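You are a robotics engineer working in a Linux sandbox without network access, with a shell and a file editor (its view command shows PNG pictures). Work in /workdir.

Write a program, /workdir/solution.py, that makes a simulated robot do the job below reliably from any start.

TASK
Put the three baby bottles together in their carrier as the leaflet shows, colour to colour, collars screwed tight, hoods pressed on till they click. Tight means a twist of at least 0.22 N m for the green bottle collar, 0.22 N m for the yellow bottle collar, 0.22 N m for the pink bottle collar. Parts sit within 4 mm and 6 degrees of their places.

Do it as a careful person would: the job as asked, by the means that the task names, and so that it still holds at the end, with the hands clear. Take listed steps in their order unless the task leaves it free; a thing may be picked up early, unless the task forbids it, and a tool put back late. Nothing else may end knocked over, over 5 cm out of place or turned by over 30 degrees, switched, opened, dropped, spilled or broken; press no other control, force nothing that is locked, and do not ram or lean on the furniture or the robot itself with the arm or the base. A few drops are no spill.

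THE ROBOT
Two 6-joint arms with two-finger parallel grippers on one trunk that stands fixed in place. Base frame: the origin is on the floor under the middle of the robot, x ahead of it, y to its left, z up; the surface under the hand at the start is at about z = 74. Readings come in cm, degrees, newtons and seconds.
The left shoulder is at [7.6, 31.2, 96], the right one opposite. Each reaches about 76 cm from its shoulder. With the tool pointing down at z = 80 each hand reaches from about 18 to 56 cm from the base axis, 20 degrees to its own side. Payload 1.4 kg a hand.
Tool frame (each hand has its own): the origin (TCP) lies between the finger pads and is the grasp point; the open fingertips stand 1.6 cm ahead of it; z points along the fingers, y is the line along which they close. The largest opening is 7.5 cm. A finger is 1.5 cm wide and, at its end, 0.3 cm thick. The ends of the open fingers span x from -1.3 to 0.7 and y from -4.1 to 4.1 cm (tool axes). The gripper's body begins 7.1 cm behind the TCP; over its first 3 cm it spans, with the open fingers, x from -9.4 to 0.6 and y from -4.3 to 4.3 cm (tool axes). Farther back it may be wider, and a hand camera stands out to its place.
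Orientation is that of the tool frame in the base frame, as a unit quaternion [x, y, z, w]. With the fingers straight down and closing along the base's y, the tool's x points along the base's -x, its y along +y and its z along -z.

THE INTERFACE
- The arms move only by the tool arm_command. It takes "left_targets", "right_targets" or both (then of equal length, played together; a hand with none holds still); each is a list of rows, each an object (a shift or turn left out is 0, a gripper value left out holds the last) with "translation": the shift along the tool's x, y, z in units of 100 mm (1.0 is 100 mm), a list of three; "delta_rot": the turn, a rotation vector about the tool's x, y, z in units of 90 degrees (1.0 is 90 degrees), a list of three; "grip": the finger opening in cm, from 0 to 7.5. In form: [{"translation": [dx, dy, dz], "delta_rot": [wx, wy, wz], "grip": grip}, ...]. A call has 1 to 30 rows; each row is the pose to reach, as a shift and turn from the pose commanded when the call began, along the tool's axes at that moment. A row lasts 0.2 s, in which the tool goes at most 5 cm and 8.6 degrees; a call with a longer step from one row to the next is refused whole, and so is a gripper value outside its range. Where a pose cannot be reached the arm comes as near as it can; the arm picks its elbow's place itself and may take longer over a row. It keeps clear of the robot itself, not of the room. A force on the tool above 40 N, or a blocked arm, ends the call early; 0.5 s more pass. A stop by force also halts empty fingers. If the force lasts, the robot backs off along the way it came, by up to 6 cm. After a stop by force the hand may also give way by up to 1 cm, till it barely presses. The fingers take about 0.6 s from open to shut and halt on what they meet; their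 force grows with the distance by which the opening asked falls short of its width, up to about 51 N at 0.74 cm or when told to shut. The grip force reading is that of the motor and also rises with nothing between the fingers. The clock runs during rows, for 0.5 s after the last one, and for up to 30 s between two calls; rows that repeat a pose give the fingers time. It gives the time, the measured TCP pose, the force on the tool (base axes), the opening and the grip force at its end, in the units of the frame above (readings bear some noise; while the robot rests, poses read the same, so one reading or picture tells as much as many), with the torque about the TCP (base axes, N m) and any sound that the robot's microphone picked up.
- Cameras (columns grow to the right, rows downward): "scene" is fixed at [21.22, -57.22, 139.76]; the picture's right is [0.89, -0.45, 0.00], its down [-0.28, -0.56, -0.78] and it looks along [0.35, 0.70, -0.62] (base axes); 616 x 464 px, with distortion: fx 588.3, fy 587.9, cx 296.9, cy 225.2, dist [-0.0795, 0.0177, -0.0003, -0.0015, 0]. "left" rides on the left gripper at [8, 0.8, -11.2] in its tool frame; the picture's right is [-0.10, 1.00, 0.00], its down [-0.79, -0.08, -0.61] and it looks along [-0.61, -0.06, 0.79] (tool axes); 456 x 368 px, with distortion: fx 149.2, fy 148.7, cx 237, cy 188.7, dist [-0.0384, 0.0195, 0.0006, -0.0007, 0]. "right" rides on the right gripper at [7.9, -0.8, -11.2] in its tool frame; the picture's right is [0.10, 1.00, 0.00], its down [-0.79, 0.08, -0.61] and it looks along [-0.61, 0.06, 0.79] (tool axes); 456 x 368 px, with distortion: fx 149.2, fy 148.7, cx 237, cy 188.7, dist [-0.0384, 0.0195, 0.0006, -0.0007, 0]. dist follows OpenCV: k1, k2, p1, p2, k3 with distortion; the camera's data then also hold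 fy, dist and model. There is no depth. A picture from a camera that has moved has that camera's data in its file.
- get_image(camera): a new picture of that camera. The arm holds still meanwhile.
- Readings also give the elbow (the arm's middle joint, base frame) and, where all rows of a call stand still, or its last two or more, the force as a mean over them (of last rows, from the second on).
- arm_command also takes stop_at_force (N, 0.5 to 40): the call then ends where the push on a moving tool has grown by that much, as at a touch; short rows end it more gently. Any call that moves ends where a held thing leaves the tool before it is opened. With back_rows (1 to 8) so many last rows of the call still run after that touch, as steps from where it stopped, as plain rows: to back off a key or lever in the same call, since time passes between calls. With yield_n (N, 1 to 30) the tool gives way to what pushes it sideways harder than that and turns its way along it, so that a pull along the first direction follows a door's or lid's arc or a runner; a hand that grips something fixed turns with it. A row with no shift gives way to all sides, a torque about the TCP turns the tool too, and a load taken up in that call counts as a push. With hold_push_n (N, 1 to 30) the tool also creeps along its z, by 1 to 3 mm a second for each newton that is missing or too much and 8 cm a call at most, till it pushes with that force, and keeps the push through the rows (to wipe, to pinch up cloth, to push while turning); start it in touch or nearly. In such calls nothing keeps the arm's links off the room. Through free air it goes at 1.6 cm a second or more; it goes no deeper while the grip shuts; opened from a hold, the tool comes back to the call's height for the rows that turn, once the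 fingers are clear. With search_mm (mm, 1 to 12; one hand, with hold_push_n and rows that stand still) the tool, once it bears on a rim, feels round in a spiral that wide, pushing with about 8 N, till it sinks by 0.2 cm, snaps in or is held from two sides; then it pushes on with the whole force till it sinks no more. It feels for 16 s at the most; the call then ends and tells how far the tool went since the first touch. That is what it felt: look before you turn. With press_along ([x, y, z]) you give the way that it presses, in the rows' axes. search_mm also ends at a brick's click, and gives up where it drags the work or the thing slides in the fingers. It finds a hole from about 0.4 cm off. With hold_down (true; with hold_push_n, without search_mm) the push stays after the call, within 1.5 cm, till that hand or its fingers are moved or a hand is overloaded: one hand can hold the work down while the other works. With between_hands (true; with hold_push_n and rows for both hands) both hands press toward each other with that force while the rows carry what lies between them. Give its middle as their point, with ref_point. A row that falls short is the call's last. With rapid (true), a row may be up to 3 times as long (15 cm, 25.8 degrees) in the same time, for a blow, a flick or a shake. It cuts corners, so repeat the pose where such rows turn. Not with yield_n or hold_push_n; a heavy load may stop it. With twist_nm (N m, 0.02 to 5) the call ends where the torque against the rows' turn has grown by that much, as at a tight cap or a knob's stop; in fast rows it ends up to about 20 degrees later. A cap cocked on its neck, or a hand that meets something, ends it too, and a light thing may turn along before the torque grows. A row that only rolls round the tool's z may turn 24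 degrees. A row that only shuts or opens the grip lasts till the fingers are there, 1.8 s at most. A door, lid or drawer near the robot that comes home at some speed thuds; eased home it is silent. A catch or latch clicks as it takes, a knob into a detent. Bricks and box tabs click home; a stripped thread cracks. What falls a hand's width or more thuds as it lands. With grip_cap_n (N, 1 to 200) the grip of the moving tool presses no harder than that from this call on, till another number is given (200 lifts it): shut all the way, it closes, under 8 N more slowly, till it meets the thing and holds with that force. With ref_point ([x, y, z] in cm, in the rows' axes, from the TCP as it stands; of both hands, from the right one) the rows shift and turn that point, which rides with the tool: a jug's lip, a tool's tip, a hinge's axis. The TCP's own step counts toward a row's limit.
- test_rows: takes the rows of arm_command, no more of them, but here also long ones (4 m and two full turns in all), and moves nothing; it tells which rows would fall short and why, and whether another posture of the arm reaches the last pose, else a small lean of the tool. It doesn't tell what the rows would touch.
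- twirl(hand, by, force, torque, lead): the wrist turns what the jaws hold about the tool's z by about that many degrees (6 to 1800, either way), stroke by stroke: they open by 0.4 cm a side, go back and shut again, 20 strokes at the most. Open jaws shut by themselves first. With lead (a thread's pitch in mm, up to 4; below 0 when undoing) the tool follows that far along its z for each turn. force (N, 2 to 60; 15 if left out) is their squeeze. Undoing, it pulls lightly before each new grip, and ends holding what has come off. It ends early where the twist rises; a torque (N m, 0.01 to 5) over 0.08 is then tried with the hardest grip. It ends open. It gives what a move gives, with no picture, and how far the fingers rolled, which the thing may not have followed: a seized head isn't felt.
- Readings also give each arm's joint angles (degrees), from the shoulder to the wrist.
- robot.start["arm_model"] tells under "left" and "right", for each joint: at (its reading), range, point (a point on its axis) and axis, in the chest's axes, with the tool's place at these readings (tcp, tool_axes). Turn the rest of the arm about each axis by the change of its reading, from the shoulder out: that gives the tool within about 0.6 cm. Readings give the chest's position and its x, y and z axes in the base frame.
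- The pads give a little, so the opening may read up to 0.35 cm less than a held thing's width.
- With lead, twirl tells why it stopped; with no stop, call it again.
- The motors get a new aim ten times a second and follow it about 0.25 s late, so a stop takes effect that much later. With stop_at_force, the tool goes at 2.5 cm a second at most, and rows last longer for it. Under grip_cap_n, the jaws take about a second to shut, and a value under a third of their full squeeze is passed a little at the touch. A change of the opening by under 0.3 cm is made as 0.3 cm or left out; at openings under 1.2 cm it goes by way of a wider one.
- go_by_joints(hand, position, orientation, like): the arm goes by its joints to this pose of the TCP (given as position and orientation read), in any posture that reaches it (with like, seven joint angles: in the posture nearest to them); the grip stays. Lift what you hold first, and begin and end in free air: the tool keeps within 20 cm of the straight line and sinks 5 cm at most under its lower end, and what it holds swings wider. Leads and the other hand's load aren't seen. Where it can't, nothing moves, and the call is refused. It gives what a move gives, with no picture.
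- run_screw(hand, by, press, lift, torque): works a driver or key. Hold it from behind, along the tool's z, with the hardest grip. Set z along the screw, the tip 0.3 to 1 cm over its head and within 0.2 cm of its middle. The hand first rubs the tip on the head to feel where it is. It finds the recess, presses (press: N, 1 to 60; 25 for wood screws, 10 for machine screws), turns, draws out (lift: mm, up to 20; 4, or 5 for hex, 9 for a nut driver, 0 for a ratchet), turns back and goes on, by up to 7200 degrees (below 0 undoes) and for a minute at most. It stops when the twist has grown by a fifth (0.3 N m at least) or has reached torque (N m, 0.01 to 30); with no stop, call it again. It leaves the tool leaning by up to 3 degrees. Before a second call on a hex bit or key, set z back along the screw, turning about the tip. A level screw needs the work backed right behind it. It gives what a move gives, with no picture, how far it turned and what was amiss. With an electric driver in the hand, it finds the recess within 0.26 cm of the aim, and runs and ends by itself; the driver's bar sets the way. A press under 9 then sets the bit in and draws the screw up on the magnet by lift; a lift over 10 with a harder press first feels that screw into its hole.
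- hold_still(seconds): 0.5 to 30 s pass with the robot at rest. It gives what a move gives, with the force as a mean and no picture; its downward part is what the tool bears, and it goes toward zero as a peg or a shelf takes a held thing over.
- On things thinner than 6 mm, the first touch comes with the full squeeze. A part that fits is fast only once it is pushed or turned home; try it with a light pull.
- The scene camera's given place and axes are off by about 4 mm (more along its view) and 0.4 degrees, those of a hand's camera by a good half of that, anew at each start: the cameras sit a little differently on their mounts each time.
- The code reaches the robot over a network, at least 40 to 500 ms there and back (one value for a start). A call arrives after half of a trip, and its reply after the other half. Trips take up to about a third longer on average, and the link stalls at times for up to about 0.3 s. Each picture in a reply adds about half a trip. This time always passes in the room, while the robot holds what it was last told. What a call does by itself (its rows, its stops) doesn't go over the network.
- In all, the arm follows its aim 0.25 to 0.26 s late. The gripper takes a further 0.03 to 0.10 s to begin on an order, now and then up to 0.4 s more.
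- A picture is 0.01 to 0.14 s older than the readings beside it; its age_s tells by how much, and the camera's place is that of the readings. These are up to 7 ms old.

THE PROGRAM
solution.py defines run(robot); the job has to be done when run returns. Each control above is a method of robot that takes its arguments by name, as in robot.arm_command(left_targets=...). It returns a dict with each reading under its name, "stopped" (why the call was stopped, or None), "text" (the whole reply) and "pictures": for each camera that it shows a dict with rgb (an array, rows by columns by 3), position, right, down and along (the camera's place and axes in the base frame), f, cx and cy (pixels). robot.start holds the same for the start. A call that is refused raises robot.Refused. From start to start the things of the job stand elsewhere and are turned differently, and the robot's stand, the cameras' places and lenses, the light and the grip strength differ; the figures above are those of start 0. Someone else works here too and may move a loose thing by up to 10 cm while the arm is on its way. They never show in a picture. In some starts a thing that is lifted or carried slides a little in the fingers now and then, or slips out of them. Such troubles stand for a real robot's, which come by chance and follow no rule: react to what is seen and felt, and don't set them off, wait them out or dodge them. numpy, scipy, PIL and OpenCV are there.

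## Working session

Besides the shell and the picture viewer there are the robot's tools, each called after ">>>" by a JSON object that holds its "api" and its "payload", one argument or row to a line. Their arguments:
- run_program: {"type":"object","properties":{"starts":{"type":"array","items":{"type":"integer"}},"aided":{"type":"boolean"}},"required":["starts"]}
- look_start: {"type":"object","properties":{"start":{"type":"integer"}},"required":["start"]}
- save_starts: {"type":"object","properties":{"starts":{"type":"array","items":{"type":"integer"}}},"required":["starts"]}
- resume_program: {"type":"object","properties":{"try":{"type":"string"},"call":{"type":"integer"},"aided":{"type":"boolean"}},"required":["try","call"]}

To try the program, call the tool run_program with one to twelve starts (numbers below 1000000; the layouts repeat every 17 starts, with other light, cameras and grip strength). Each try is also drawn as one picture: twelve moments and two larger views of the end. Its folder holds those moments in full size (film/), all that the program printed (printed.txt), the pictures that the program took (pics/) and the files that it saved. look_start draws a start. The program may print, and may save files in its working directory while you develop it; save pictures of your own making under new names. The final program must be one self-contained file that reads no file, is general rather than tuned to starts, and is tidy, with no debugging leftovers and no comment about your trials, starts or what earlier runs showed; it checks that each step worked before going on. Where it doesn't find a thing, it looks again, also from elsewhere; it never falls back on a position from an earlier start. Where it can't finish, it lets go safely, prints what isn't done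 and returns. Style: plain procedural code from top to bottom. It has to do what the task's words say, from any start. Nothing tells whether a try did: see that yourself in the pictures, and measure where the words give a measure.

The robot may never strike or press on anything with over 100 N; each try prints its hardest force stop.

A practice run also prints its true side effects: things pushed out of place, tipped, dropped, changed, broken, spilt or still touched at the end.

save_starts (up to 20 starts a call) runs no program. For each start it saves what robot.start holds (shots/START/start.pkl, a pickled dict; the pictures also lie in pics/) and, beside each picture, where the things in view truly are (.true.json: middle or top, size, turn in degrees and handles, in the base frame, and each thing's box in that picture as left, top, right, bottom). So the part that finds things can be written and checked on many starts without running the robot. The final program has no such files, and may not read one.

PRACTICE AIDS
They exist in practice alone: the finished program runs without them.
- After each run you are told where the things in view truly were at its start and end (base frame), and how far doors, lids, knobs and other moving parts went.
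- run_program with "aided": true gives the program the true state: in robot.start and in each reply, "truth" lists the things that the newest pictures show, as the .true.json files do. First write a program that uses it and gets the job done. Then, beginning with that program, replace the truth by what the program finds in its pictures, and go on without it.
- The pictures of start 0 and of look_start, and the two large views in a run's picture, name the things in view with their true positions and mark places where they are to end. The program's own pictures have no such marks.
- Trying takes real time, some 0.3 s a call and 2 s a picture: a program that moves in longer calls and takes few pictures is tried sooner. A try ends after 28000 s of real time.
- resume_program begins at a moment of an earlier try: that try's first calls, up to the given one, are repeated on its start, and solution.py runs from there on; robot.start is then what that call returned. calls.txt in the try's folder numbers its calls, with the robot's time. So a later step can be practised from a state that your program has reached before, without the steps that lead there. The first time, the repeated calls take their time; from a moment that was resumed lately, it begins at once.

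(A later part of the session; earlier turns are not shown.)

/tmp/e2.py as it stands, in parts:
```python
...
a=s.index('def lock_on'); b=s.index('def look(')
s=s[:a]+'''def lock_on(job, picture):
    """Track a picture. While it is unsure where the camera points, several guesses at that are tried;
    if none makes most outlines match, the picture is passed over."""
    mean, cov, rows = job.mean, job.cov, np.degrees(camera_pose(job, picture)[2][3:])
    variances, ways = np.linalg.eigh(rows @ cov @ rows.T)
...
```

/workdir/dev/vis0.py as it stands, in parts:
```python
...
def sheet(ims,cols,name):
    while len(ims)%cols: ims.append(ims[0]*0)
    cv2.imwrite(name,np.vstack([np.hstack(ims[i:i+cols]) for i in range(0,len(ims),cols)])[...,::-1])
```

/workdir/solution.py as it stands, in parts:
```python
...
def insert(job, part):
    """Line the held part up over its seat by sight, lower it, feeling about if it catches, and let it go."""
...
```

View /workdir/view/a.png

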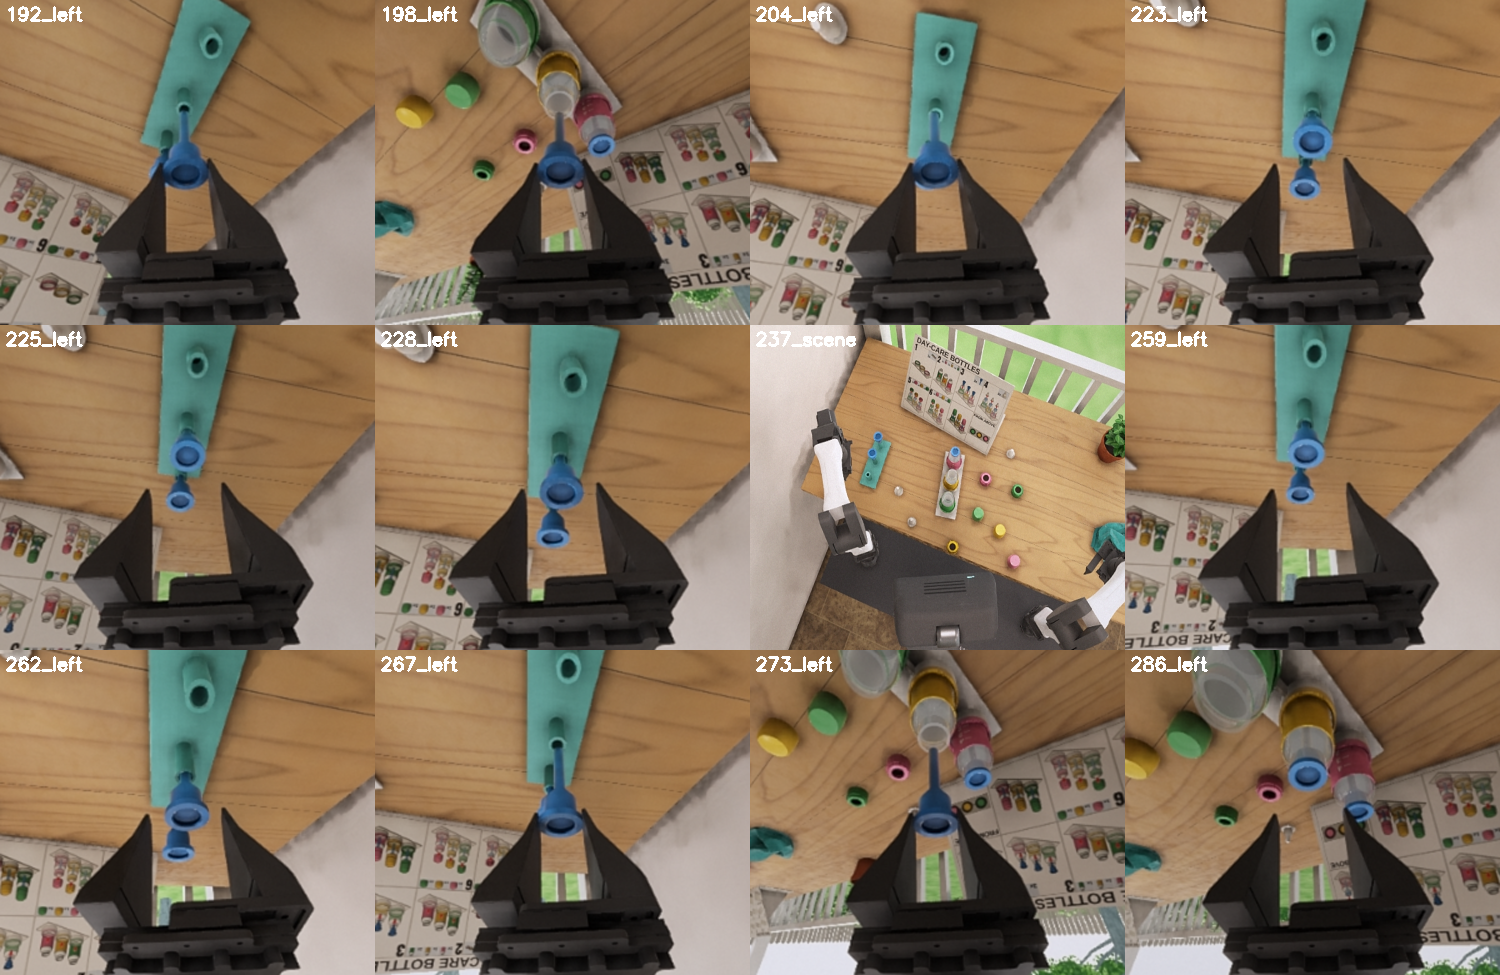

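```bash
cd /workdir; ls runs/059_start1004/film; python3 - <<'E'
import sys,cv2,glob; sys.path.insert(0,'dev'); import vis0
A=[]
for d in sorted(glob.glob('runs/059_*')):
    f=[f for f in sorted(glob.glob(d+'/film/*')) if 'end' not in f.split('/')[-1]][-1]; im=cv2.resize(cv2.imread(f)[...,::-1],(400,301),interpolation=cv2.INTER_AREA)
    cv2.putText(im,d.split('start')[1],(5,290),0,.6,(255,255,255),2); A.append(im)
vis0.sheet(A,4,'/workdir/view/a.png')
E
cmp solution.py runs/059_start1020/solution.py && echo "solution.py is the file that was tried"; grep -nE "open\(|truth|pickle|import " solution.py; grep -n "print(" solution.py; grep -niE "#.*(start [0-9]|trial|run [0-9]|earlier run|debug|todo)" solution.py; python3 -m py_compile solution.py && echo compiles
```

```text
00_0s.png
01_115s.png
02_208s.png
03_381s.png
04_507s.png
05_600s.png
06_836s.png
07_1025s.png
08_1145s.png
09_1295s.png
10_1385s.png
11_1516s.png
solution.py is the file that was tried
7:from collections import namedtuple
9:import cv2
10:import numpy as np
11:from scipy import ndimage
12:from scipy.optimize import linear_sum_assignment
13:from scipy.spatial import ConvexHull
14:from scipy.spatial.transform import Rotation
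1751:        print('Trouble:', trouble)
1885:        print('All three bottles are put together.')
1887:        print(f'Not done: the {"s, ".join(left)}s ({trouble}).')
1889:        print('The hands could not be taken away.')
compiles
```

View /workdir/view/a.png

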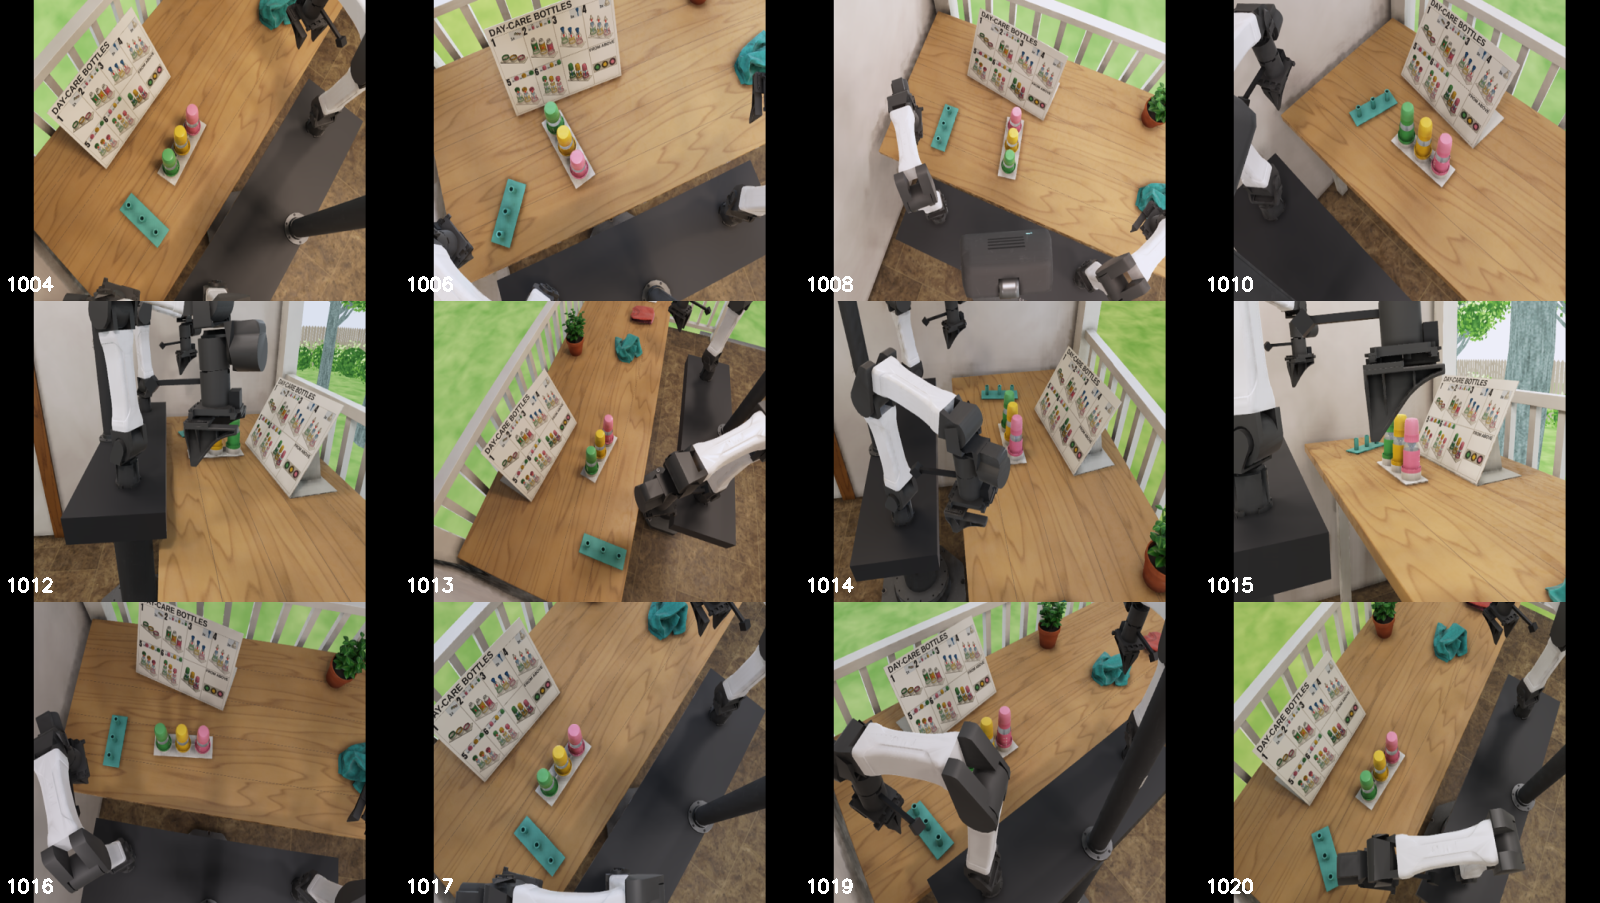

